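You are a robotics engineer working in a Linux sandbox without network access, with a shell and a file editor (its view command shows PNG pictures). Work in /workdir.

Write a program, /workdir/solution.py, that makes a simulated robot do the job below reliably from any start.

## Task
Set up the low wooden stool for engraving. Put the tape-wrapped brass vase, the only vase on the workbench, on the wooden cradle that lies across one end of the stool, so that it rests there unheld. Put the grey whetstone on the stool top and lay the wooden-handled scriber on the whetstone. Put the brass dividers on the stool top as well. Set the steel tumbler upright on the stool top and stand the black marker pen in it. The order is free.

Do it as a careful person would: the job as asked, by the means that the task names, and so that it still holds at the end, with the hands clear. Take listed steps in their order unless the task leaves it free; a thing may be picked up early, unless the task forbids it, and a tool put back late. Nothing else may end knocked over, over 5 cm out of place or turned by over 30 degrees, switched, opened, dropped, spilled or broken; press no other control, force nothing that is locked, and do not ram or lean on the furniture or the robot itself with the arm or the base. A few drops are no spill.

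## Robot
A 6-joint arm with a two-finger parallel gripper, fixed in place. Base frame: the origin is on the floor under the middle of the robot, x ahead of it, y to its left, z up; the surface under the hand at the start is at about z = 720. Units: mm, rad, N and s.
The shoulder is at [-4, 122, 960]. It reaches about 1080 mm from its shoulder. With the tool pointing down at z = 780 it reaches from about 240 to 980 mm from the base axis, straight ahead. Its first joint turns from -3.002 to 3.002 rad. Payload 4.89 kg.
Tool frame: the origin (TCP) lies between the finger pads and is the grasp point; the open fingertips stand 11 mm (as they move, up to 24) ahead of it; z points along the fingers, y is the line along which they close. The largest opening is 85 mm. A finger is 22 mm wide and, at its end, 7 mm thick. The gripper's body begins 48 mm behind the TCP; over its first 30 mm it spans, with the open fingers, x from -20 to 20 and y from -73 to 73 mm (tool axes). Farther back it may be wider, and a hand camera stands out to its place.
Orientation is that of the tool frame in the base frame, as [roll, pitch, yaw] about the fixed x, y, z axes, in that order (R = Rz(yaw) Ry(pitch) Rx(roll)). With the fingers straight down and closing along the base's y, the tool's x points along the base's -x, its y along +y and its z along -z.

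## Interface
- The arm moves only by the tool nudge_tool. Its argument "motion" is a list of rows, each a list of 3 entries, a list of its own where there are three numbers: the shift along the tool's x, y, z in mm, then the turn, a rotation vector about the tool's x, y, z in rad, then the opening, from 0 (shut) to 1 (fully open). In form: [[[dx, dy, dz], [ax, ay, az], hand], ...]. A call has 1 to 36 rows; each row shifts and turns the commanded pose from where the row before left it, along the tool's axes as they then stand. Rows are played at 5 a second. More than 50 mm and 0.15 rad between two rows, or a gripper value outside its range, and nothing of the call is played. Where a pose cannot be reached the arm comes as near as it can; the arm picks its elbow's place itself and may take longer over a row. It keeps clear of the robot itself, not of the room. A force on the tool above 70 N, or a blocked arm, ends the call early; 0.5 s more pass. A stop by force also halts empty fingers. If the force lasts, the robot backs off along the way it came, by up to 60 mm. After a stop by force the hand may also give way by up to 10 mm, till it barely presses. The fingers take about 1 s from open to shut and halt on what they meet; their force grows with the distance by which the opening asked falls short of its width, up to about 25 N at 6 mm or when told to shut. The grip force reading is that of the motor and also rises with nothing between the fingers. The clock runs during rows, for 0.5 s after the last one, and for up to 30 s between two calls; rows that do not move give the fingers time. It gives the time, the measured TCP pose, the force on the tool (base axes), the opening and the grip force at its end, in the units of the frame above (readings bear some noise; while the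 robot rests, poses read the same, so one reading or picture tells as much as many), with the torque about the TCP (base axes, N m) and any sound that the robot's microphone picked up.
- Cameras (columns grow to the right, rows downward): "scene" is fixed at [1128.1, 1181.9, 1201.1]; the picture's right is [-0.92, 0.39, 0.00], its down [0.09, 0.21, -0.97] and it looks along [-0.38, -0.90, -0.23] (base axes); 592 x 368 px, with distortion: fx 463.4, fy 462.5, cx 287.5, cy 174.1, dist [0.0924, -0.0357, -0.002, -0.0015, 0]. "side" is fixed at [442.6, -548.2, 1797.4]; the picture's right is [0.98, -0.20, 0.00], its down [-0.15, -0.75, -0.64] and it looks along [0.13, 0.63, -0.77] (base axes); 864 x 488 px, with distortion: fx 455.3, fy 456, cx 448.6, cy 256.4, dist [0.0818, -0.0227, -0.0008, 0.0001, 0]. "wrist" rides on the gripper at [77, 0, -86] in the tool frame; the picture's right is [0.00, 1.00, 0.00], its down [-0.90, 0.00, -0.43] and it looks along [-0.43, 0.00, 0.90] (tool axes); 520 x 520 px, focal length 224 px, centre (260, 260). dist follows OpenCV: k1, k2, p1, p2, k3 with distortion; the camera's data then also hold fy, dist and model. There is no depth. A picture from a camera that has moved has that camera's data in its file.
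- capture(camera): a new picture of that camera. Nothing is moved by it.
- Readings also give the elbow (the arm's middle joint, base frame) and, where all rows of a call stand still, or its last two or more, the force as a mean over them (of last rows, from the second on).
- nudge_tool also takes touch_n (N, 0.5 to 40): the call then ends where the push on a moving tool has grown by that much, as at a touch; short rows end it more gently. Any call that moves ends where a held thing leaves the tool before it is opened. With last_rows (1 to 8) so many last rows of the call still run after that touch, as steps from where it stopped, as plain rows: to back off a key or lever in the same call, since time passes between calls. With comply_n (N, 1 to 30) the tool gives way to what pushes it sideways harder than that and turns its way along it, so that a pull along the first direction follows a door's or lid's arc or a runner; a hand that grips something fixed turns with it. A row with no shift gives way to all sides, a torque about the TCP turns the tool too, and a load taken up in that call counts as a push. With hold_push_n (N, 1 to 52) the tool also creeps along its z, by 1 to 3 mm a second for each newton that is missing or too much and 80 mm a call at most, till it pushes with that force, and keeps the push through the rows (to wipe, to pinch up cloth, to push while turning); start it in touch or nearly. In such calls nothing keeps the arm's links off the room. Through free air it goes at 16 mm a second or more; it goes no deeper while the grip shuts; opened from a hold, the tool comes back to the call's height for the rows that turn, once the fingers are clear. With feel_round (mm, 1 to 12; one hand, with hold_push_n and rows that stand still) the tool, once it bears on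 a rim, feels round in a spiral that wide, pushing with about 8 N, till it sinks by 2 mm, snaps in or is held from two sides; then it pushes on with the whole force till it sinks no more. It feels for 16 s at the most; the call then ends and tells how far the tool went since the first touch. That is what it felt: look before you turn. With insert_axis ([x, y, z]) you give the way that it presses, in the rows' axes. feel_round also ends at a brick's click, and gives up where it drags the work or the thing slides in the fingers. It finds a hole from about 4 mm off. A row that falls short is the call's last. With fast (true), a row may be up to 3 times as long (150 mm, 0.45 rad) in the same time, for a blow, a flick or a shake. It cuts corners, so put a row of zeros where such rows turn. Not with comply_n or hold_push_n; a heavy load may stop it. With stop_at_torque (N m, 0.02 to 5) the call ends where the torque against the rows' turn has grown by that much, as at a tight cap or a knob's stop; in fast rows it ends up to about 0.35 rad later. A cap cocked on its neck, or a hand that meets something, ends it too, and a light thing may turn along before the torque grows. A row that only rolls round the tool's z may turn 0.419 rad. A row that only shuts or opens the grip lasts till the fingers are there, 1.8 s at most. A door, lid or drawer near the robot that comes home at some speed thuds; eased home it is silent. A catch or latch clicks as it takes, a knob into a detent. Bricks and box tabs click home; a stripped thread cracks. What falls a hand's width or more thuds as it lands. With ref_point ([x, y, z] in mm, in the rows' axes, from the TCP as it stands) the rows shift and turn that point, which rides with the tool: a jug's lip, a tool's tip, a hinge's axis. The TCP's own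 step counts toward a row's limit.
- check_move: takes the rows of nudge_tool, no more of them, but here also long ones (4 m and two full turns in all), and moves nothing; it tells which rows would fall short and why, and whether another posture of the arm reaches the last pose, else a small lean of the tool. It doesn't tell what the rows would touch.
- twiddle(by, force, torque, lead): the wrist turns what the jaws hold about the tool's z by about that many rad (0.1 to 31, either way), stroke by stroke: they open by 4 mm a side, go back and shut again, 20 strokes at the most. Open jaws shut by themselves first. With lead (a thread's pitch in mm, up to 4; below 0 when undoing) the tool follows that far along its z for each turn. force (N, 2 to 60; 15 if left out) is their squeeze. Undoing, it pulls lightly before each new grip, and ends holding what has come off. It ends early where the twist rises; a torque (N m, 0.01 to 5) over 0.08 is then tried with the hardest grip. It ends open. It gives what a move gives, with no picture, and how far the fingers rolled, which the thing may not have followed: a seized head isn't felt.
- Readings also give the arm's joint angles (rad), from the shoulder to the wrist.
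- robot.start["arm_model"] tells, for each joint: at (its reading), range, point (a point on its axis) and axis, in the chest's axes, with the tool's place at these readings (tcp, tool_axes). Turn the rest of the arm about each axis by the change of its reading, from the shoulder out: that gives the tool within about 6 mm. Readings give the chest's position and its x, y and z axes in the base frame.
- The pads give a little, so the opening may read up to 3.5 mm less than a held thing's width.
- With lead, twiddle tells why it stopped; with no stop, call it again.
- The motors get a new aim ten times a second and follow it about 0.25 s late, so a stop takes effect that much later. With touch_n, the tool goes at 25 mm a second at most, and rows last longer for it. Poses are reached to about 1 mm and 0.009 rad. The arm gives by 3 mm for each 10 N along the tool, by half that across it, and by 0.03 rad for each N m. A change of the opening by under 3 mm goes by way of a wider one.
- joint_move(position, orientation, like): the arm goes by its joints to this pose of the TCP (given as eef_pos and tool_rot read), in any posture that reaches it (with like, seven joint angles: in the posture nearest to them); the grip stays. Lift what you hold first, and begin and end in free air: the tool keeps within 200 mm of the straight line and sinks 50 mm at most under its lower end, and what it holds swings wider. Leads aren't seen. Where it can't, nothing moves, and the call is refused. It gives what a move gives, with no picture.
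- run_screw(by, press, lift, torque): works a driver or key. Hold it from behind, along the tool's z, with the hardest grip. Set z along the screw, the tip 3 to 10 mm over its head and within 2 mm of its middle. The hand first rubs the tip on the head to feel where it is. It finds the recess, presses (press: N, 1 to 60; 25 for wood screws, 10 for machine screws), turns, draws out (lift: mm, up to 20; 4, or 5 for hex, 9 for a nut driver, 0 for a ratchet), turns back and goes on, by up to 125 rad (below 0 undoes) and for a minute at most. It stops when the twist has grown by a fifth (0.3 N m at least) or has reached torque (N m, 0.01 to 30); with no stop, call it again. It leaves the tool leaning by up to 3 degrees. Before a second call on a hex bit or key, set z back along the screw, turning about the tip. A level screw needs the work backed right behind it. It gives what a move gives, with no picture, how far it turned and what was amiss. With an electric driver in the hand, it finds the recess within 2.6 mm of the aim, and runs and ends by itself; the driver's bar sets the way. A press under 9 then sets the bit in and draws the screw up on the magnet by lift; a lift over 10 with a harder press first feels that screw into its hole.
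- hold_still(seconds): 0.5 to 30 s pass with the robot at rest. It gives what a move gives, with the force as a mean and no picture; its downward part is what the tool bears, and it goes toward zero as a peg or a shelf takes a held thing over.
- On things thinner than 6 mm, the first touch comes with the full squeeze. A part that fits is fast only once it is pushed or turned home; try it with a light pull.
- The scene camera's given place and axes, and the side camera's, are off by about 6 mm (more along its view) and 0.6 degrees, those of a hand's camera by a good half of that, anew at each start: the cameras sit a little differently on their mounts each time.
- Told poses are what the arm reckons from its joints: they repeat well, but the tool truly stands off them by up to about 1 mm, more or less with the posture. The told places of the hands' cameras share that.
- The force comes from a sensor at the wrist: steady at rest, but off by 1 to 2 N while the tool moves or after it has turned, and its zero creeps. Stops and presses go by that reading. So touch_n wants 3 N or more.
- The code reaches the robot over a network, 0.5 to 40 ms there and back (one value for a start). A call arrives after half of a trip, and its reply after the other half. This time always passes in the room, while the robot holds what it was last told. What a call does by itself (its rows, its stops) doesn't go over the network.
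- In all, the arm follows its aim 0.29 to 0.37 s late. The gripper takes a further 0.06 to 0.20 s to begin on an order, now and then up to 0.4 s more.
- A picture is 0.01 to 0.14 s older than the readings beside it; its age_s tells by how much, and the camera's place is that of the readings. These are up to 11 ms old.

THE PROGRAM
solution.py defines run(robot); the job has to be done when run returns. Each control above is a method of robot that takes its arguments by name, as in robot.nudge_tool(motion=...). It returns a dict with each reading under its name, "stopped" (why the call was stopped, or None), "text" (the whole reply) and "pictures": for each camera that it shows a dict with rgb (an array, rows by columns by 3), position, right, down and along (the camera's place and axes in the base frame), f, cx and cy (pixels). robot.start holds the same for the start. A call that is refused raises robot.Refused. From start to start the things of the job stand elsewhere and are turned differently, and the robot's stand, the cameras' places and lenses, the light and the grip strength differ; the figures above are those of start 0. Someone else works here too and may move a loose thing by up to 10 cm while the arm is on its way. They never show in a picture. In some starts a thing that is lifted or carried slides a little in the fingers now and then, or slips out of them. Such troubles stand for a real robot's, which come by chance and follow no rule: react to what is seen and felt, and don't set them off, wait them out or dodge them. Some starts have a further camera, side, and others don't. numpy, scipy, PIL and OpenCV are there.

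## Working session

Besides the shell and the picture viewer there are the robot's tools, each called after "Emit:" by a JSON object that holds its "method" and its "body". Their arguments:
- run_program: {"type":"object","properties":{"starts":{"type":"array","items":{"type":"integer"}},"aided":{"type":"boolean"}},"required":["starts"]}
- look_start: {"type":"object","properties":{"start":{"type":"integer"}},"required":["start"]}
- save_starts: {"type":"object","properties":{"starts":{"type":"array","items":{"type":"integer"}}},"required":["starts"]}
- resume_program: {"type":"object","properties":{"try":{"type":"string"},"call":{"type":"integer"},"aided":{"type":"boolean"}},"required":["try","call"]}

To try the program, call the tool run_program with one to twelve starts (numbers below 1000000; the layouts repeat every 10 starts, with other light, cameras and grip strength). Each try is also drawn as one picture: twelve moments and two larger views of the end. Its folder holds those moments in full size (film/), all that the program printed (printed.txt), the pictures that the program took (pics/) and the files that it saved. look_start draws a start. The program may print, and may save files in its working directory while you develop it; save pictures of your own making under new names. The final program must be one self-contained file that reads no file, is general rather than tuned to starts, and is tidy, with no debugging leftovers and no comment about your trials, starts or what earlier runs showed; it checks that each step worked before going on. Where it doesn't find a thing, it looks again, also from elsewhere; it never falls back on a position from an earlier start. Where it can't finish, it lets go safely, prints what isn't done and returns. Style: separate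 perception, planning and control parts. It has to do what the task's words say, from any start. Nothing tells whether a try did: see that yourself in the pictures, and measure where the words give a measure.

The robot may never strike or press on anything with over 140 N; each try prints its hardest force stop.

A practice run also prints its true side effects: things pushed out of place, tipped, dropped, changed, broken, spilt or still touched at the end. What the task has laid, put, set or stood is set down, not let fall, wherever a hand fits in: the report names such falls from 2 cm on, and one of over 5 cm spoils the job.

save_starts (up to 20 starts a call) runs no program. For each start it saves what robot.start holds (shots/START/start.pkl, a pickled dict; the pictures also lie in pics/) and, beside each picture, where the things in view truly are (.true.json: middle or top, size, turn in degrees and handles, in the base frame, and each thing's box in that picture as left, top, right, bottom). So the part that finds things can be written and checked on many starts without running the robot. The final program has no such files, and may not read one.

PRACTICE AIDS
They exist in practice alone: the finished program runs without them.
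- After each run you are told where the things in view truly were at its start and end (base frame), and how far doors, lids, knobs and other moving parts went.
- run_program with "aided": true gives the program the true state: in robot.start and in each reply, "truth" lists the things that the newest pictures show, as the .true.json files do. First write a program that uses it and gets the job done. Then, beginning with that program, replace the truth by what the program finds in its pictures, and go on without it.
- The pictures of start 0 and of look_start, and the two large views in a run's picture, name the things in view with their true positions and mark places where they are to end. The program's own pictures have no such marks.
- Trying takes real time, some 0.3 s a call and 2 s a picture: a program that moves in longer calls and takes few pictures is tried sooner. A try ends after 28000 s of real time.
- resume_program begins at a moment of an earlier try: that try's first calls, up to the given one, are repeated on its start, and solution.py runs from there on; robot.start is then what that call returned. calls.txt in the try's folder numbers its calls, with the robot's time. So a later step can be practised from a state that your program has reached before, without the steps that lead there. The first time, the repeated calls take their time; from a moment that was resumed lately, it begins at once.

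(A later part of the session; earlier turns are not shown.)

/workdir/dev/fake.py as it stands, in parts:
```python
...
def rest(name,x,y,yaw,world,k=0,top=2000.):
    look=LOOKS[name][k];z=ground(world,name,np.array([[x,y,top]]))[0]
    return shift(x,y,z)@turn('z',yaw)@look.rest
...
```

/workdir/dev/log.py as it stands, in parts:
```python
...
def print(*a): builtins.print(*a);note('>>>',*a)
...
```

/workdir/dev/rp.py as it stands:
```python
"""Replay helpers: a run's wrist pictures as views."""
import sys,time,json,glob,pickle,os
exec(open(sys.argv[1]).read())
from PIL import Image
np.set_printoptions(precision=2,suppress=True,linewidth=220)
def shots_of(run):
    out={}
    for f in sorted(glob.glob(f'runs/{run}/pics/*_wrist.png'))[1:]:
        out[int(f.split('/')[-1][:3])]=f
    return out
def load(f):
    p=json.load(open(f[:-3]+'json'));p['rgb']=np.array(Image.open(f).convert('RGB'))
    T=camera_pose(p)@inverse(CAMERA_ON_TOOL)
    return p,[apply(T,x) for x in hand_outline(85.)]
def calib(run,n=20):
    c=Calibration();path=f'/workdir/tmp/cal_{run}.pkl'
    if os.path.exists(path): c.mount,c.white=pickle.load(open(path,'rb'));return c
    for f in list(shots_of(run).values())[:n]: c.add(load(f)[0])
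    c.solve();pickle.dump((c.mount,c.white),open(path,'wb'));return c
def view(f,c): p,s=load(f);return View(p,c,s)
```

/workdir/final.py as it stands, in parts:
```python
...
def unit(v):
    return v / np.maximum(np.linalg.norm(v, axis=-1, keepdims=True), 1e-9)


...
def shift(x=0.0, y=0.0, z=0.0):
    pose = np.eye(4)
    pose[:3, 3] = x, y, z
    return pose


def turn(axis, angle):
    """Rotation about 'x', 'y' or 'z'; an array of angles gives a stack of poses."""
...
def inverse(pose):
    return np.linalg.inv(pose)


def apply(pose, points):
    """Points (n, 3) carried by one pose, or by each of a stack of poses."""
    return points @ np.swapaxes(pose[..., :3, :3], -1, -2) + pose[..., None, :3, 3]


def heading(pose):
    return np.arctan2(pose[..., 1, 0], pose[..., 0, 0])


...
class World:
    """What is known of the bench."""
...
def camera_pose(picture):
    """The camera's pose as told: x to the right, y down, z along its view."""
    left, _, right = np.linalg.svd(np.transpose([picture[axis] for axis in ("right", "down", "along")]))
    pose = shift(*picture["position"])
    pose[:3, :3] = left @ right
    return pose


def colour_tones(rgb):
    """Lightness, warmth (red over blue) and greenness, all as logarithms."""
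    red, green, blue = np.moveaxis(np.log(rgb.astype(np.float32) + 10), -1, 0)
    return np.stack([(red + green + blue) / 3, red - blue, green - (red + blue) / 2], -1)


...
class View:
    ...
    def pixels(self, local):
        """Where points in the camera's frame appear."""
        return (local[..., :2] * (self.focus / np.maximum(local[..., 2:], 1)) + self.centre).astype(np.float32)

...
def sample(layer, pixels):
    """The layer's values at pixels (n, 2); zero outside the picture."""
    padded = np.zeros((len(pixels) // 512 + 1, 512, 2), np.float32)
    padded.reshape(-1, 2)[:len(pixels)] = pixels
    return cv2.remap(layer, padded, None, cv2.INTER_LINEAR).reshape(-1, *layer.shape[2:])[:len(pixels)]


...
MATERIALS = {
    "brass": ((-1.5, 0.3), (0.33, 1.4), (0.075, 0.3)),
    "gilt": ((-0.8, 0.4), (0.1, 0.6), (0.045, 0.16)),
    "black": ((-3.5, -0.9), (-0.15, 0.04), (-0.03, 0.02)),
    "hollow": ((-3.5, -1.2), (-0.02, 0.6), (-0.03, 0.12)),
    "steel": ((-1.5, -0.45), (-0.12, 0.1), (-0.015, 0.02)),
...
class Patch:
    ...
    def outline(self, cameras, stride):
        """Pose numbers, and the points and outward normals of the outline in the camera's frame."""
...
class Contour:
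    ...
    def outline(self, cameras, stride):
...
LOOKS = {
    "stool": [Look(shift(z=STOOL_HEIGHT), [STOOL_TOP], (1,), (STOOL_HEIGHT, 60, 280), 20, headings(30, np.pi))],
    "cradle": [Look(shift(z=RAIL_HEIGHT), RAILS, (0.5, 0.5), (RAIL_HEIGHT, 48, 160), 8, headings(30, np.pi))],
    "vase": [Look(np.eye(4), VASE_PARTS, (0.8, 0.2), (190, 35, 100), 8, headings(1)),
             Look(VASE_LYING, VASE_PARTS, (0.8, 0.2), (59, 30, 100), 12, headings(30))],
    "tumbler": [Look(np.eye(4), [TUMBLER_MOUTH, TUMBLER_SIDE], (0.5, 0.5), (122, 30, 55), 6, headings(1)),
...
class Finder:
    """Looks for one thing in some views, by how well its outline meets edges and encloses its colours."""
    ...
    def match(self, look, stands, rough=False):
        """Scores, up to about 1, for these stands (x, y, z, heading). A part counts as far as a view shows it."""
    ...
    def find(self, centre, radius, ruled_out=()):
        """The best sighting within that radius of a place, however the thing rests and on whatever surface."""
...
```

```bash
cd /workdir; ls shots | tr '\n' ' '; ls shots/0 shots/0/pics; python -c "
import json;d=json.load(open('shots/0/pics/000_scene.true.json'));print(json.dumps(d)[:1500])"; for r in runs/*; do n=$(ls $r/pics 2>/dev/null | grep -c wrist.png); echo -n "$(basename $r):$n "; done; df -h /workdir | tail -1
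```

```text
0 1 10 11 12 13 14 15 16 17 18 19 2 3 4 6 7 8 9 shots/0:
pics
start.pkl

shots/0/pics:
000_scene.json
000_scene.png
000_scene.true.json
000_side.json
000_side.png
000_side.true.json
000_wrist.json
000_wrist.png
000_wrist.true.json
{"time_s": 0.0, "things": [{"name": "tape-wrapped brass vase", "centre": [374.0, -169.0, 856.0], "size": [119.0, 119.0, 273.0], "yaw": -136.0, "tilt": 0, "foot_top_z": [720.0, 993.0], "box": [317, 133, 353, 217]}, {"name": "wooden vase cradle", "centre": [999.0, 157.0, 994.0], "size": [275.0, 169.0, 38.0], "yaw": 90.0, "tilt": 0, "foot_top_z": [975.0, 1013.0], "box": [108, 148, 204, 187]}, {"name": "whetstone", "centre": [404.0, 274.0, 732.0], "size": [52.0, 98.0, 25.0], "yaw": 59.0, "tilt": 0, "foot_top_z": [720.0, 745.0], "box": [388, 248, 432, 267]}, {"name": "stool top", "top": [760.0, 146.0, 975.0], "size": [210.0, 280.0], "yaw": 90.0}, {"name": "engraving scriber", "centre": [853.0, 212.0, 980.0], "size": [124.0, 13.0, 13.0], "yaw": -170.0, "tilt": 2, "foot_top_z": [972.0, 988.0], "box": [204, 170, 250, 178]}, {"name": "brass dividers", "centre": [401.0, 104.0, 724.0], "size": [217.0, 23.0, 8.0], "yaw": -16.0, "tilt": 0, "foot_top_z": [720.0, 728.0], "box": [336, 234, 409, 242]}, {"name": "steel tumbler", "centre": [772.0, 630.0, 781.0], "size": [83.0, 81.0, 122.0], "yaw": -57.0, "tilt": 0, "foot_top_z": [720.0, 842.0], "box": [333, 299, 390, 369]}, {"name": "marker pen", "centre": [419.0, 423.0, 728.0], "size": [15.0, 15.0, 94.0], "yaw": -180.0, "tilt": 89, "foot_top_z": [717.0, 738.0], "box": [437, 277, 464, 297]}]}
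002_start0:15 003_start0:6 004_start2:1 005_start0:2 006_start0:4 007_start4:1 008_start4:4 009_start4:9 010_start4:1 011_start0:35 011_start1:35 012_start1:68 012_start7:120 013_start7:8 014_start0:13 014_start1:4 014_start2:13 014_start7:13 015_start15:64 015_start3:64 015_start6:64 015_start8:98 016_start10:76 016_start12:64 016_start14:64 016_start9:64 017_start20:2 018_start20:52 018_start25:54 019_start21:49 019_start22:55 019_start23:54 019_start24:49 019_start26:57 019_start27:49 019_start28:55 019_start29:51 020_start1:65 020_start15:57 020_start31:49 020_start38:54 020_start7:56 020_start8:49 021_start30:71 021_start32:169 021_start33:131 021_start34:84 021_start36:182 021_start39:73 022_start32:2 023_start32:4 024_start32:64 024_start40:52 024_start41:57 024_start42:49 024_start43:57 024_start44:54 025_start32:121 026_start32:35 027_start32:47 028_start40:29 028_start44:34 029_start40:15 030_start42:32 030_start44:15 031_start45:49 031_start46:49 031_start47:49 031_start48:59 031_start49:49 031_start50:49 031_start51:94 031_start52:49 032_start60:54 032_start61:67 032_start62:77 032_start63:52 032_start64:49 032_start66:12 032_start67:49 032_start68:49 032_start69:57 033_start70:49 033_start71:49 033_start72:49 033_start73:52 033_start74:49 033_start76:183 033_start77:59 033_start78:52 033_start79:55 033_start85:49 033_start86:49 034_start100:59 034_start101:74 034_start102:74 034_start103:74 034_start104:14 034_start106:74 034_start107:44 034_start108:74 034_start109:74 035_start100:0 036_start102:0 037_start110:57 037_start111:49 037_start112:49 037_start113:121 037_start114:75 037_start115:49 037_start116:96 037_start117:54 037_start118:49 037_start119:49 037_start120:69 037_start124:52 038_start114:1 /dev/vda        252G  6.3G   75G   8% /
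```

```bash
cd /workdir; cat > dev/marg.py <<'EOF'
"""Scores and tones of the things in the close view pairs of many runs -> tmp/marg_*.pkl"""
exec(open('dev/rp.py').read())
part,parts=int(sys.argv[2]),int(sys.argv[3])
runs=[r.split('/')[-1] for r in sorted(glob.glob('runs/0[123]*')) if int(r.split('/')[-1][:3])>=19]
runs=[r for r in runs if len(shots_of(r))>=40 and r[:3] not in('025','026','027','028','030')]
KEY={'vase':'brass vase','whetstone':'whetstone','scriber':'scriber','dividers':'brass dividers','tumbler':'tumbler','pen':'marker pen','cradle':'cradle','stool':'stool top'}
def truth(run):
    k=int(run.split('start')[1])%10;k=15 if k==5 else k
    T={}
    for f in glob.glob(f'shots/{k}/pics/*.true.json')+glob.glob(f'shots/{k%10+10}/pics/*.true.json'):
        for t in json.load(open(f))['things']:
            for n,s in KEY.items():
                if s in t['name']: T[n]=(np.array(t.get('centre') or t['top']),t['yaw'])
    return T
out={}
for run in runs[part::parts]:
    S=shots_of(run);c=calib(run);T=truth(run);a=np.radians(T['stool'][1]-90)
    F=shift(*T['stool'][0])@turn('z',a)@shift(66);w=World(poses={'stool':F,'cradle':F@shift(152,9,38)})
    places=[(n,'start',T[n][0]) for n in KEY if n!='stool']
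    places+=[(n,'end',(F@shift(*p))[:3,3]) for n,p in dict(vase=(152,9,174),whetstone=(-135,50,12),scriber=(-137,50,30),dividers=(-80,-72,4),tumbler=(-12,14,61)).items()]
    cams={k:camera_pose(json.load(open(f[:-3]+'json'))) for k,f in S.items()};ks=sorted(cams);res=[]
    for n,when,P in places:
        def aimed(k):
            l=apply(inverse(cams[k]),P[None])[0];return l[2]>0 and abs(np.arctan2(l[0],l[2]))<.09 and abs(np.arctan2(l[1],l[2])+.25)<.09 and 190<np.linalg.norm(l)<430
        pairs=[(i,j) for i,j in zip(ks,ks[1:]) if aimed(i) and aimed(j)]
        for i,j in pairs[:1]:
            V=[view(S[i],c),view(S[j],c)];ww=replace(w,poses={k:v for k,v in w.poses.items() if k!=n})
            if (n,when)==('scriber','end'): ww.poses['whetstone']=F@shift(-135,50,12.5)
            s=Finder(ww,n,V).find(P,45)
            if s.pose is not None: res.append((n,when,(i,j),s.score,s.pose,ww))
    out[run]=res;print(run,' '.join(f'{n[:3]}{when[0]} {s:.2f}' for n,when,_,s,_,_ in res),flush=True)
pickle.dump({r:[x[:5]+(x[5].poses,) for x in v] for r,v in out.items()},open(f'tmp/marg_{part}.pkl','wb'))
EOF
export OMP_NUM_THREADS=1 OPENBLAS_NUM_THREADS=1
(python dev/marg.py final.py 0 2 > /tmp/l0.txt 2>&1 & python dev/marg.py final.py 1 2 > /tmp/l1.txt 2>&1; wait); sort /tmp/l0.txt /tmp/l1.txt
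```

```text
019_start21 vass 0.39 whes 0.60 scrs 0.61 divs 0.49 tums 0.65 pens 0.58 cras 0.63 vase 0.51 whee 0.78 dive 0.67 tume 0.43
019_start22 vass 0.44 whes 0.66 scrs 0.60 divs 0.50 tums 0.64 pens 0.62 cras 0.62 vase 0.52 whee 0.81 dive 0.66 tume 0.46
019_start23 vass 0.40 whes 0.64 scrs 0.61 divs 0.51 tums 0.58 pens 0.58 cras 0.51 vase 0.50 whee 0.75 dive 0.61 tume 0.43
019_start24 vass 0.38 whes 0.57 scrs 0.65 divs 0.53 tums 0.55 pens 0.67 cras 0.62 vase 0.48 whee 0.80 dive 0.64 tume 0.44
019_start26 vass 0.42 whes 0.63 scrs 0.63 divs 0.50 tums 0.56 pens 0.62 cras 0.64 vase 0.47 whee 0.81 dive 0.66 tume 0.45
019_start27 vass 0.38 whes 0.64 scrs 0.63 divs 0.48 tums 0.59 pens 0.65 cras 0.62 vase 0.51 whee 0.78 dive 0.55 tume 0.41
019_start28 vass 0.40 whes 0.67 scrs 0.60 divs 0.48 tums 0.55 pens 0.63 cras 0.62 whee 0.76 dive 0.51 tume 0.44
019_start29 vass 0.42 whes 0.67 scrs 0.63 divs 0.45 tums 0.62 pens 0.58 cras 0.62 vase 0.50 whee 0.77 dive 0.55 tume 0.41
020_start1 vass 0.41 whes 0.55 scrs 0.61 divs 0.47 tums 0.60 pens 0.58 cras 0.60 vase 0.55 whee 0.78 dive 0.65 tume 0.39
020_start15 vass 0.40 whes 0.70 scrs 0.60 divs 0.51 tums 0.61 pens 0.59 cras 0.62 vase 0.54 whee 0.79 dive 0.56 tume 0.45
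020_start31 vass 0.43 whes 0.61 scrs 0.64 divs 0.48 tums 0.62 pens 0.58 cras 0.62 vase 0.58 whee 0.78 dive 0.65 tume 0.41
020_start38 vass 0.40 whes 0.65 scrs 0.63 divs 0.52 tums 0.53 pens 0.66 cras 0.61 vase 0.56 whee 0.78 dive 0.56 tume 0.45
020_start7 vass 0.45 whes 0.58 scrs 0.63 divs 0.42 tums 0.57 pens 0.55 cras 0.63 vase 0.51 whee 0.79 dive 0.54 tume 0.41
020_start8 vass 0.37 whes 0.67 scrs 0.65 divs 0.51 tums 0.55 pens 0.64 cras 0.60 vase 0.54 whee 0.79 dive 0.57 tume 0.44
021_start30 vass 0.49 whes 0.61 scrs 0.61 divs 0.58 tums 0.63 cras 0.63 vase 0.52 whee 0.67 dive 0.63 tume 0.07
021_start32 vass 0.39 whes 0.64 scrs 0.63 divs 0.51 tums 0.62 pens 0.64 cras 0.59 vase 0.12 whee 0.78 dive 0.64 tume 0.48
021_start33 vass 0.42 whes 0.63 scrs 0.64 divs 0.52 tums 0.56 cras 0.62 vase 0.55 whee 0.80 tume 0.09
021_start34 vass 0.42 whes 0.65 scrs 0.47 divs 0.54 tums 0.59 pens 0.58 cras 0.64 vase 0.50 whee 0.74 dive 0.63 tume 0.39
021_start36 vass 0.43 whes 0.62 scrs 0.54 divs 0.46 tums 0.59 pens 0.62 cras 0.65 vase 0.50 whee 0.77 dive 0.61 tume 0.38
021_start39 vass 0.46 whes 0.70 scrs 0.64 divs 0.46 tums 0.61 pens 0.57 cras 0.62 vase 0.52 whee 0.82 dive 0.58 tume 0.39
024_start32 vass 0.39 whes 0.63 scrs 0.62 divs 0.52 tums 0.62 cras 0.59 vase 0.53 whee 0.80 dive 0.65 tume 0.07
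024_start40 vass 0.44 whes 0.67 scrs 0.65 divs 0.56 tums 0.60 pens 0.64 cras 0.58 vase 0.51 whee 0.75 dive 0.64 tume 0.46
024_start41 vass 0.41 whes 0.46 scrs 0.59 divs 0.46 tums 0.56 pens 0.56 cras 0.55 vase 0.56 whee 0.71 dive 0.61 tume 0.39
024_start42 vass 0.47 whes 0.66 scrs 0.57 divs 0.52 tums 0.65 pens 0.62 cras 0.61 vase 0.55 whee 0.78 dive 0.63 tume 0.42
024_start43 vass 0.43 whes 0.66 scrs 0.59 divs 0.52 tums 0.59 pens 0.56 cras 0.63 vase 0.53 whee 0.81 dive 0.64 tume 0.43
024_start44 vass 0.45 whes 0.58 scrs 0.58 divs 0.55 tums 0.59 pens 0.57 vase 0.52 whee 0.66 dive 0.62 tume 0.41
031_start45 vass 0.38 whes 0.70 scrs 0.63 divs 0.54 tums 0.58 pens 0.61 cras 0.60 vase 0.53 whee 0.80 dive 0.61 tume 0.44
031_start46 vass 0.43 whes 0.59 scrs 0.60 divs 0.42 tums 0.55 pens 0.62 cras 0.61 vase 0.52 whee 0.81 dive 0.64 tume 0.43
031_start47 vass 0.45 whes 0.62 scrs 0.66 divs 0.43 tums 0.63 pens 0.58 cras 0.62 vase 0.50 whee 0.82 dive 0.57 tume 0.42
031_start48 vass 0.37 whes 0.67 scrs 0.62 divs 0.51 tums 0.58 pens 0.63 cras 0.63 vase 0.54 whee 0.81 dive 0.57 tume 0.48
031_start49 vass 0.42 whes 0.62 scrs 0.54 divs 0.42 tums 0.53 pens 0.55 cras 0.60 vase 0.53 whee 0.76 dive 0.55 tume 0.39
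031_start50 vass 0.44 whes 0.65 scrs 0.64 divs 0.56 tums 0.63 pens 0.66 cras 0.60 vase 0.52 whee 0.80 dive 0.63 tume 0.45
031_start51 vass 0.41 whes 0.47 scrs 0.51 divs 0.52 tums 0.63 pens 0.55 cras 0.46 vase 0.56 whee 0.45 dive 0.60 tume 0.42
031_start52 vass 0.39 whes 0.64 scrs 0.63 divs 0.59 tums 0.62 pens 0.64 cras 0.60 vase 0.48 whee 0.80 dive 0.64 tume 0.42
032_start60 vass 0.46 whes 0.64 scrs 0.61 divs 0.58 tums 0.64 pens 0.57 cras 0.64 vase 0.54 whee 0.79 dive 0.65 tume 0.44
032_start61 vass 0.42 whes 0.56 scrs 0.60 divs 0.47 tums 0.63 pens 0.63 cras 0.60 vase 0.58 whee 0.75 dive 0.68 tume 0.43
032_start62 vass 0.44 whes 0.65 scrs 0.51 divs 0.49 tums 0.62 pens 0.55 cras 0.61 vase 0.54 whee 0.79 dive 0.65 tume 0.41
032_start63 vass 0.43 whes 0.65 scrs 0.63 divs 0.51 tums 0.59 pens 0.60 cras 0.62 vase 0.52 whee 0.80 dive 0.66 tume 0.43
032_start64 vass 0.42 whes 0.64 scrs 0.60 divs 0.55 tums 0.55 pens 0.58 cras 0.63 vase 0.53 whee 0.81 dive 0.65 tume 0.41
032_start67 vass 0.43 whes 0.59 scrs 0.66 divs 0.52 tums 0.57 pens 0.64 vase 0.52 whee 0.78 dive 0.59 tume 0.43
032_start68 vass 0.41 whes 0.65 scrs 0.64 divs 0.51 tums 0.53 pens 0.61 cras 0.62 vase 0.57 whee 0.81 dive 0.54 tume 0.46
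032_start69 vass 0.47 whes 0.68 scrs 0.64 divs 0.48 tums 0.60 pens 0.58 cras 0.63 vase 0.53 whee 0.81 dive 0.60 tume 0.44
033_start70 vass 0.37 whes 0.62 scrs 0.57 divs 0.48 tums 0.62 pens 0.62 cras 0.59 vase 0.49 whee 0.78 dive 0.59 tume 0.45
033_start71 vass 0.41 whes 0.59 scrs 0.62 divs 0.46 tums 0.66 pens 0.62 cras 0.63 vase 0.58 whee 0.79 dive 0.66 tume 0.44
033_start72 vass 0.42 whes 0.61 scrs 0.56 divs 0.51 tums 0.60 pens 0.56 cras 0.59 vase 0.53 whee 0.77 dive 0.61 tume 0.42
033_start73 vass 0.35 whes 0.63 scrs 0.60 divs 0.44 tums 0.56 pens 0.62 vase 0.52 whee 0.62 dive 0.65 tume 0.46
033_start74 vass 0.44 whes 0.60 scrs 0.56 divs 0.55 tums 0.56 pens 0.59 cras 0.62 vase 0.51 whee 0.78 dive 0.63 tume 0.40
033_start76 vass 0.44 whes 0.62 scrs 0.60 divs 0.44 tums 0.62 cras 0.63 vase 0.53 whee 0.81 dive 0.66 tume 0.10
033_start77 vass 0.44 whes 0.61 scrs 0.62 divs 0.44 tums 0.60 pens 0.59 cras 0.62 vase 0.54 whee 0.81 dive 0.59 tume 0.44
033_start78 vass 0.40 whes 0.66 scrs 0.61 divs 0.50 tums 0.54 pens 0.66 cras 0.64 vase 0.54 whee 0.79 dive 0.56 tume 0.47
033_start79 vass 0.42 whes 0.60 scrs 0.62 divs 0.48 tums 0.51 pens 0.63 cras 0.51 vase 0.55 whee 0.66 dive 0.52 tume 0.38
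033_start85 vass 0.38 whes 0.67 scrs 0.62 divs 0.53 tums 0.64 pens 0.59 cras 0.63 vase 0.50 whee 0.81 dive 0.66 tume 0.46
033_start86 vass 0.43 whes 0.61 scrs 0.61 divs 0.42 tums 0.60 pens 0.61 cras 0.63 vase 0.53 whee 0.79 dive 0.65 tume 0.43
034_start100 tums 0.59
034_start101 tums 0.65
034_start102 tums 0.45
034_start103 tums 0.54
034_start106 tums 0.58
034_start107 tums 0.57
034_start108 tums 0.39
034_start109 tums 0.60 dive 0.17
037_start110 vass 0.40 whes 0.61 scrs 0.65 divs 0.55 tums 0.58 pens 0.69 cras 0.61 vase 0.51 whee 0.82 dive 0.62 tume 0.41
037_start111 vass 0.41 whes 0.62 scrs 0.64 divs 0.46 tums 0.65 pens 0.59 cras 0.63 vase 0.56 whee 0.82 dive 0.66 tume 0.44
037_start112 vass 0.41 whes 0.63 scrs 0.58 divs 0.46 tums 0.61 pens 0.64 cras 0.61 vase 0.49 whee 0.77 dive 0.63 tume 0.46
037_start113 vass 0.39 whes 0.52 scrs 0.61 divs 0.51 tums 0.57 pens 0.65 cras 0.60 vase 0.52 whee 0.79 dive 0.63 tume 0.44
037_start114 vass 0.42 whes 0.65 scrs 0.55 divs 0.56 tums 0.58 pens 0.60 cras 0.62 vase 0.51 whee 0.77 dive 0.65 tume 0.43
037_start115 vass 0.39 whes 0.68 scrs 0.51 divs 0.46 tums 0.59 pens 0.57 cras 0.62 vase 0.52 whee 0.74 dive 0.62 tume 0.38
037_start116 vass 0.42 whes 0.61 scrs 0.61 divs 0.47 tums 0.58 cras 0.58 vase 0.51 whee 0.80 dive 0.64 tume 0.09
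037_start117 vass 0.44 whes 0.36 scrs 0.64 divs 0.58 tums 0.58 pens 0.59 vase 0.51 whee 0.62 dive 0.59 tume 0.45
037_start118 vass 0.37 whes 0.66 scrs 0.66 divs 0.51 tums 0.51 pens 0.63 cras 0.62 vase 0.53 whee 0.82 dive 0.55 tume 0.45
037_start119 vass 0.38 whes 0.50 scrs 0.62 divs 0.34 tums 0.59 pens 0.60 cras 0.57 vase 0.53 whee 0.73 dive 0.56 tume 0.42
037_start120 vass 0.42 whes 0.56 scrs 0.58 divs 0.54 tums 0.62 pens 0.59 cras 0.59 vase 0.52 whee 0.81 dive 0.62 tume 0.43
037_start124 vass 0.39 whes 0.69 scrs 0.64 divs 0.54 tums 0.54 pens 0.63 cras 0.56 vase 0.52 whee 0.72 dive 0.64 tume 0.41
```

```bash
cd /workdir; cat > dev/tones.py <<'EOF'
exec(open('dev/rp.py').read())
M={**pickle.load(open('tmp/marg_0.pkl','rb')),**pickle.load(open('tmp/marg_1.pkl','rb'))}
D={}
for run,res in sorted(M.items()):
    if run[:3]=='034': continue
    S=shots_of(run);c=calib(run)
    for n,when,ks,score,pose,poses in res:
        if score<.25: continue
        look=max(LOOKS[n],key=lambda look: look.rest[2,:3]@pose[2,:3])
        for k in ks:
            v=view(S[k],c);t=colour_tones(v.rgb)-v.white;cam=np.float32(inverse(v.pose)@pose)[None]
            for i,part in enumerate(look.parts):
                _,pts,nor=part.outline(cam,1)
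                if not len(pts): continue
                px=v.pixels(pts);ok=sample(np.float32(v.hand==0),px)>.9;out=unit(nor[:,:2])*(part.depth*v.focus/pts[:,2:])
                if ok.sum()>4: D.setdefault((n,when,i,part.material),[]).append((run,np.median(sample(t,px-out)[ok],0),np.median(sample(t,px+out)[ok],0),c.white,score))
pickle.dump(D,open('tmp/tones.pkl','wb'))
for key,v in sorted(D.items()):
    I=np.array([x[1] for x in v]);O=np.array([x[2] for x in v])
    print(key,len(v),MATERIALS[key[3]]);print('     in ',*np.percentile(I,[0,5,50,95,100],axis=0).T);print('     out',*np.percentile(O,[0,5,50,95,100],axis=0).T)
EOF
export OMP_NUM_THREADS=1 OPENBLAS_NUM_THREADS=1; python dev/tones.py final.py
```

```text
('cradle', 'start', 0, 'dark wood') 122 ((-0.9, -0.45), (0.35, 0.52), (-0.03, 0.01))
     in  [-0.78 -0.73 -0.66 -0.58 -0.55] [0.32 0.34 0.38 0.44 0.46] [-0.02 -0.02 -0.02 -0.01 -0.  ]
     out [-1.28 -1.14 -0.91 -0.64 -0.57] [0.25 0.28 0.37 0.51 0.53] [-0.   -0.    0.    0.01  0.01]
('cradle', 'start', 1, 'dark wood') 122 ((-0.9, -0.45), (0.35, 0.52), (-0.03, 0.01))
     in  [-0.74 -0.71 -0.61 -0.55 -0.49] [0.3  0.37 0.42 0.45 0.48] [-0.02 -0.02 -0.01 -0.01  0.  ]
     out [-1.22 -1.14 -0.77 -0.6  -0.56] [0.23 0.3  0.48 0.53 0.58] [-0.01 -0.    0.    0.01  0.01]
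('dividers', 'end', 0, 'brass') 128 ((-1.5, 0.3), (0.33, 1.4), (0.075, 0.3))
     in  [-1.   -0.93 -0.72 -0.34 -0.18] [0.49 0.57 0.65 0.73 0.76] [0.14 0.15 0.16 0.19 0.21]
     out [-1.12 -1.06 -0.97 -0.88 -0.66] [0.23 0.28 0.33 0.36 0.4 ] [0.01 0.01 0.02 0.02 0.04]
('dividers', 'end', 1, 'steel') 128 ((-1.5, -0.45), (-0.12, 0.1), (-0.015, 0.02))
     in  [-1.11 -0.9  -0.69 -0.04  0.07] [-0.15 -0.1  -0.02  0.03  0.05] [-0.    0.    0.01  0.01  0.02]
     out [-1.18 -1.07 -0.8  -0.7  -0.65] [0.2  0.25 0.29 0.33 0.36] [0.01 0.01 0.01 0.02 0.02]
('dividers', 'end', 2, 'steel') 128 ((-1.5, -0.45), (-0.12, 0.1), (-0.015, 0.02))
     in  [-1.04 -1.   -0.8  -0.04  0.04] [-0.17 -0.09 -0.    0.06  0.11] [-0.    0.    0.01  0.02  0.02]
     out [-1.12 -0.97 -0.79 -0.6  -0.53] [0.2  0.25 0.29 0.34 0.37] [0.   0.01 0.01 0.02 0.03]
('dividers', 'start', 0, 'brass') 130 ((-1.5, 0.3), (0.33, 1.4), (0.075, 0.3))
     in  [-1.04 -0.94 -0.77 -0.52 -0.31] [0.5  0.52 0.61 0.7  0.76] [0.1  0.13 0.15 0.18 0.19]
     out [-0.69 -0.59 -0.39 -0.23 -0.16] [-0.    0.01  0.02  0.08  0.1 ] [-0.03 -0.02 -0.01  0.01  0.02]
('dividers', 'start', 1, 'steel') 130 ((-1.5, -0.45), (-0.12, 0.1), (-0.015, 0.02))
     in  [-1.22 -0.95 -0.69  0.15  0.37] [-0.17 -0.1  -0.01  0.03  0.04] [-0.02 -0.01  0.01  0.01  0.02]
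     out [-0.85 -0.69 -0.44 -0.18 -0.07] [-0.03 -0.01  0.01  0.08  0.13] [-0.02 -0.02 -0.02  0.01  0.02]
('dividers', 'start', 2, 'steel') 130 ((-1.5, -0.45), (-0.12, 0.1), (-0.015, 0.02))
     in  [-1.41 -1.11 -0.69  0.22  0.45] [-0.16 -0.09 -0.01  0.05  0.06] [-0.03 -0.    0.01  0.02  0.02]
     out [-1.32 -0.91 -0.28 -0.05  0.03] [-0.02 -0.01  0.01  0.07  0.16] [-0.03 -0.02 -0.02  0.01  0.02]
('pen', 'start', 0, 'black') 120 ((-3.5, -0.9), (-0.15, 0.04), (-0.03, 0.02))
     in  [-1.55 -1.5  -1.12 -0.91 -0.84] [-0.16 -0.12 -0.06 -0.02 -0.  ] [-0.02 -0.01 -0.01  0.    0.01]
     out [-0.51 -0.41 -0.3  -0.15 -0.12] [-0.07 -0.03 -0.01  0.03  0.07] [-0.    0.    0.    0.01  0.01]
('pen', 'start', 1, 'gilt') 120 ((-0.8, 0.4), (0.1, 0.6), (0.045, 0.16))
     in  [-0.74 -0.66 -0.54 -0.4  -0.32] [0.19 0.22 0.31 0.37 0.4 ] [0.06 0.07 0.09 0.11 0.12]
     out [-1.32 -1.15 -0.81 -0.59 -0.55] [-0.06 -0.04 -0.01  0.01  0.04] [-0.01 -0.    0.    0.01  0.01]
('pen', 'start', 2, 'black') 120 ((-3.5, -0.9), (-0.15, 0.04), (-0.03, 0.02))
     in  [-1.62 -1.49 -1.28 -1.12 -1.07] [-0.13 -0.09 -0.04 -0.01  0.01] [-0.02 -0.01 -0.01  0.    0.01]
     out [-0.65 -0.47 -0.28 -0.17 -0.13] [-0.04 -0.03 -0.01  0.03  0.08] [-0.   -0.    0.    0.01  0.01]
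('scriber', 'start', 0, 'handle') 130 ((-1.1, -0.35), (0.45, 0.85), (-0.05, 0.02))
     in  [-0.92 -0.84 -0.75 -0.56 -0.45] [0.36 0.47 0.6  0.69 0.72] [-0.04 -0.02  0.    0.02  0.02]
     out [-0.98 -0.94 -0.86 -0.77 -0.6 ] [0.2  0.24 0.29 0.32 0.33] [-0.    0.    0.01  0.01  0.02]
('scriber', 'start', 1, 'steel') 130 ((-1.5, -0.45), (-0.12, 0.1), (-0.015, 0.02))
     in  [-1.07 -0.98 -0.83 -0.7  -0.56] [-0.06 -0.01  0.07  0.14  0.23] [-0.01 -0.01 -0.    0.01  0.02]
     out [-0.73 -0.68 -0.6  -0.45 -0.37] [0.2  0.23 0.29 0.32 0.32] [0.02 0.02 0.03 0.03 0.04]
('scriber', 'start', 2, 'bright') 130 ((-0.25, 1.5), (-0.1, 0.15), (-0.03, 0.04))
     in  [-0.43 -0.34 -0.1   0.14  0.24] [-0.1  -0.05  0.06  0.18  0.27] [-0.02 -0.02  0.    0.01  0.02]
     out [-0.58 -0.55 -0.47 -0.33 -0.19] [0.22 0.25 0.3  0.33 0.34] [0.01 0.01 0.02 0.03 0.04]
('tumbler', 'end', 0, 'hollow') 120 ((-3.5, -1.2), (-0.02, 0.6), (-0.03, 0.12))
     in  [-2.27 -2.19 -1.86 -1.55 -1.5 ] [-0.02  0.08  0.17  0.25  0.32] [0.01 0.02 0.03 0.04 0.05]
     out [-1.03 -0.96 -0.82 -0.69 -0.52] [0.22 0.25 0.32 0.39 0.42] [0.   0.01 0.01 0.03 0.03]
('tumbler', 'end', 1, 'steel') 120 ((-1.5, -0.45), (-0.12, 0.1), (-0.015, 0.02))
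     in  [-2.26 -2.13 -1.75 -0.94 -0.9 ] [-0.01  0.09  0.21  0.33  0.35] [0.01 0.01 0.02 0.04 0.05]
     out [-1.02 -0.96 -0.81 -0.65 -0.54] [0.22 0.25 0.32 0.35 0.37] [0.   0.01 0.02 0.03 0.04]
('tumbler', 'start', 0, 'hollow') 130 ((-3.5, -1.2), (-0.02, 0.6), (-0.03, 0.12))
     in  [-2.36 -2.13 -1.86 -1.51 -1.14] [-0.01  0.09  0.16  0.21  0.24] [0.01 0.01 0.03 0.03 0.04]
     out [-0.36 -0.19 -0.07  0.02  0.03] [-0.1  -0.07 -0.01  0.    0.01] [0.   0.   0.   0.01 0.02]
('tumbler', 'start', 1, 'steel') 130 ((-1.5, -0.45), (-0.12, 0.1), (-0.015, 0.02))
     in  [-2.08 -1.99 -0.7  -0.55 -0.46] [-0.02  0.01  0.07  0.18  0.2 ] [0.01 0.01 0.02 0.03 0.03]
     out [-0.35 -0.28 -0.12 -0.05 -0.01] [-0.11 -0.07 -0.01 -0.    0.01] [-0.    0.    0.    0.01  0.01]
('vase', 'end', 0, 'brass') 126 ((-1.5, 0.3), (0.33, 1.4), (0.075, 0.3))
     in  [-0.81 -0.71 -0.56 -0.41 -0.37] [0.5  0.58 0.65 0.72 0.75] [0.11 0.12 0.14 0.16 0.17]
     out [-0.84 -0.8  -0.73 -0.35 -0.21] [0.04 0.08 0.3  0.44 0.46] [-0.04 -0.02 -0.    0.    0.01]
('vase', 'end', 1, 'hollow') 40 ((-3.5, -1.2), (-0.02, 0.6), (-0.03, 0.12))
     in  [-2.24 -2.21 -2.04 -1.61 -1.35] [0.55 0.6  0.76 0.91 1.01] [0.06 0.08 0.16 0.25 0.27]
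     out [-0.88 -0.85 -0.78 -0.7  -0.67] [0.24 0.3  0.39 0.48 0.49] [-0.    0.01  0.03  0.07  0.1 ]
('vase', 'start', 0, 'brass') 130 ((-1.5, 0.3), (0.33, 1.4), (0.075, 0.3))
     in  [-2.27 -1.31 -0.85 -0.58 -0.5 ] [0.49 0.53 0.64 0.78 0.82] [0.1  0.11 0.16 0.19 0.21]
     out [-0.89 -0.6  -0.24  0.01  0.05] [-0.03  0.    0.03  0.1   0.62] [-0.02 -0.02 -0.    0.03  0.17]
('vase', 'start', 1, 'hollow') 130 ((-3.5, -1.2), (-0.02, 0.6), (-0.03, 0.12))
     in  [-2.62 -2.49 -2.18 -1.71 -1.52] [0.28 0.44 0.57 0.77 0.84] [-0.    0.03  0.1   0.16  0.23]
     out [-0.97 -0.85 -0.58  0.05  0.14] [-0.    0.01  0.64  0.82  0.88] [-0.02 -0.02  0.16  0.2   0.22]
('whetstone', 'end', 0, 'stone') 130 ((-0.75, -0.35), (0.05, 0.13), (0.015, 0.04))
     in  [-0.78 -0.51 -0.44 -0.38 -0.31] [-0.01  0.02  0.09  0.11  0.12] [0.02 0.02 0.02 0.03 0.03]
     out [-1.11 -0.83 -0.74 -0.67 -0.31] [0.   0.22 0.28 0.3  0.31] [0.   0.   0.01 0.01 0.02]
('whetstone', 'start', 0, 'stone') 130 ((-0.75, -0.35), (0.05, 0.13), (0.015, 0.04))
     in  [-0.61 -0.58 -0.49 -0.41 -0.39] [0.05 0.07 0.1  0.14 0.19] [0.01 0.02 0.02 0.03 0.03]
     out [-0.55 -0.46 -0.31 -0.14 -0.04] [-0.03 -0.01  0.    0.03  0.09] [-0.02 -0.02  0.    0.01  0.01]
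```

```bash
cd /workdir; cat > dev/stone.py <<'EOF'
exec(open('dev/rp.py').read())
D=pickle.load(open('tmp/tones.pkl','rb'))
for when in('start','end'):
    v=sorted(D['whetstone',when,0,'stone'],key=lambda x:x[1][1])
    for x in v[:6]+v[-9:]: print(when,x[0],'in',x[1],'out',x[2],'white',x[3],'%.2f'%x[4])
M={**pickle.load(open('tmp/marg_0.pkl','rb')),**pickle.load(open('tmp/marg_1.pkl','rb'))}
cands=[MATERIALS['stone'],((-0.75,-0.35),(0.04,0.17),(0.017,0.04)),((-0.75,-0.38),(0.03,0.18),(0.02,0.04)),((-0.7,-0.4),(0.02,0.19),(0.022,0.04))]
R=[]
for run,res in sorted(M.items()):
    S=shots_of(run);c=calib(run)
    for n,when,ks,score,pose,poses in res:
        if n!='whetstone' or run[:3]=='034': continue
        V=[view(S[k],c) for k in ks];look=LOOKS[n][0];fr=pose@inverse(look.rest);st=np.array([[*fr[:3,3],heading(fr)]]);row=[]
        for cand in cands:
            MATERIALS['stone']=cand;row.append(Finder(World(poses=poses),n,V).match(look,st)[0])
        R.append((when,row))
for when in('start','end'):
    A=np.array([r for w,r in R if w==when]);print(when);print(np.sort(A,0)[:6].T,np.median(A,0))
EOF
export OMP_NUM_THREADS=1 OPENBLAS_NUM_THREADS=1; python dev/stone.py final.py
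```

```text
start 019_start21 in [-0.39  0.05  0.01] out [-0.4  -0.01  0.  ] white [ 5.39  0.04 -0.  ] 0.60
start 037_start124 in [-0.43  0.06  0.02] out [-0.38 -0.03  0.  ] white [5.3  0.03 0.02] 0.69
start 024_start44 in [-0.59  0.06  0.02] out [-0.38 -0.    0.01] white [5.23 0.18 0.01] 0.58
start 031_start51 in [-0.46  0.06  0.02] out [-0.55 -0.    0.01] white [5.27 0.11 0.03] 0.47
start 024_start40 in [-0.47  0.06  0.02] out [-0.26 -0.02  0.  ] white [ 5.17  0.08 -0.01] 0.67
start 031_start45 in [-0.46  0.07  0.02] out [-0.15 -0.02  0.01] white [5.27 0.06 0.01] 0.70
start 031_start46 in [-0.47  0.13  0.02] out [-0.26  0.01  0.  ] white [5.22 0.2  0.05] 0.59
start 037_start113 in [-0.46  0.14  0.02] out [-0.19  0.04  0.  ] white [5.31 0.12 0.01] 0.52
start 033_start79 in [-0.47  0.15  0.03] out [-0.09  0.03 -0.01] white [5.06 0.23 0.03] 0.60
start 033_start79 in [-0.49  0.16  0.03] out [-0.16  0.03 -0.01] white [5.06 0.23 0.03] 0.60
start 037_start113 in [-0.52  0.16  0.02] out [-0.36  0.06  0.  ] white [5.31 0.12 0.01] 0.52
start 037_start117 in [-0.49  0.16  0.02] out [-0.24  0.09  0.  ] white [5.27 0.08 0.03] 0.36
start 037_start119 in [-0.47  0.17  0.02] out [-0.04  0.06 -0.02] white [5.24 0.1  0.01] 0.50
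start 037_start119 in [-0.56  0.17  0.02] out [-0.19  0.06 -0.01] white [5.24 0.1  0.01] 0.50
start 037_start117 in [-0.49  0.19  0.03] out [-0.21  0.09  0.  ] white [5.27 0.08 0.03] 0.36
end 031_start51 in [-0.43 -0.01  0.02] out [-0.77  0.2   0.01] white [5.27 0.11 0.03] 0.45
end 037_start117 in [-0.48  0.    0.02] out [-0.84  0.21  0.01] white [5.27 0.08 0.03] 0.62
end 024_start44 in [-0.48  0.01  0.02] out [-0.83  0.25  0.01] white [5.23 0.18 0.01] 0.66
end 033_start79 in [-0.38  0.01  0.02] out [-0.78  0.24  0.01] white [5.06 0.23 0.03] 0.66
end 033_start73 in [-0.47  0.01  0.02] out [-0.81  0.21  0.01] white [5.27 0.09 0.02] 0.62
end 031_start51 in [-0.42  0.01  0.03] out [-0.68  0.2   0.01] white [5.27 0.11 0.03] 0.45
end 021_start36 in [-0.44  0.11  0.02] out [-0.69  0.3   0.01] white [5.26 0.13 0.02] 0.77
end 024_start41 in [-0.46  0.11  0.03] out [-0.74  0.31  0.01] white [5.04 0.15 0.01] 0.71
end 037_start116 in [-0.43  0.12  0.03] out [-0.68  0.3   0.  ] white [5.31 0.15 0.03] 0.80
end 033_start77 in [-0.44  0.12  0.03] out [-0.72  0.3   0.01] white [5.11 0.23 0.03] 0.81
end 033_start70 in [-0.48  0.12  0.03] out [-0.81  0.31  0.  ] white [5.37 0.13 0.02] 0.78
end 019_start24 in [-0.51  0.12  0.02] out [-0.78  0.31  0.  ] white [5.3  0.14 0.02] 0.80
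end 020_start7 in [-0.44  0.12  0.03] out [-0.69  0.29  0.01] white [5.16 0.18 0.01] 0.79
end 037_start120 in [-0.47  0.12  0.03] out [-0.73  0.3   0.01] white [5.19 0.18 0.03] 0.81
end 020_start1 in [-0.48  0.12  0.03] out [-0.76  0.3   0.01] white [5.27 0.15 0.  ] 0.78
start
[[0.36 0.46 0.47 0.5  0.52 0.55]
 [0.43 0.45 0.53 0.53 0.54 0.55]
 [0.43 0.45 0.52 0.54 0.55 0.56]
 [0.42 0.46 0.52 0.54 0.54 0.55]] [0.63 0.62 0.62 0.63]
end
[[0.45 0.62 0.62 0.66 0.66 0.67]
 [0.4  0.59 0.6  0.65 0.66 0.67]
 [0.44 0.61 0.63 0.63 0.67 0.67]
 [0.49 0.62 0.65 0.66 0.66 0.67]] [0.79 0.77 0.76 0.74]
```

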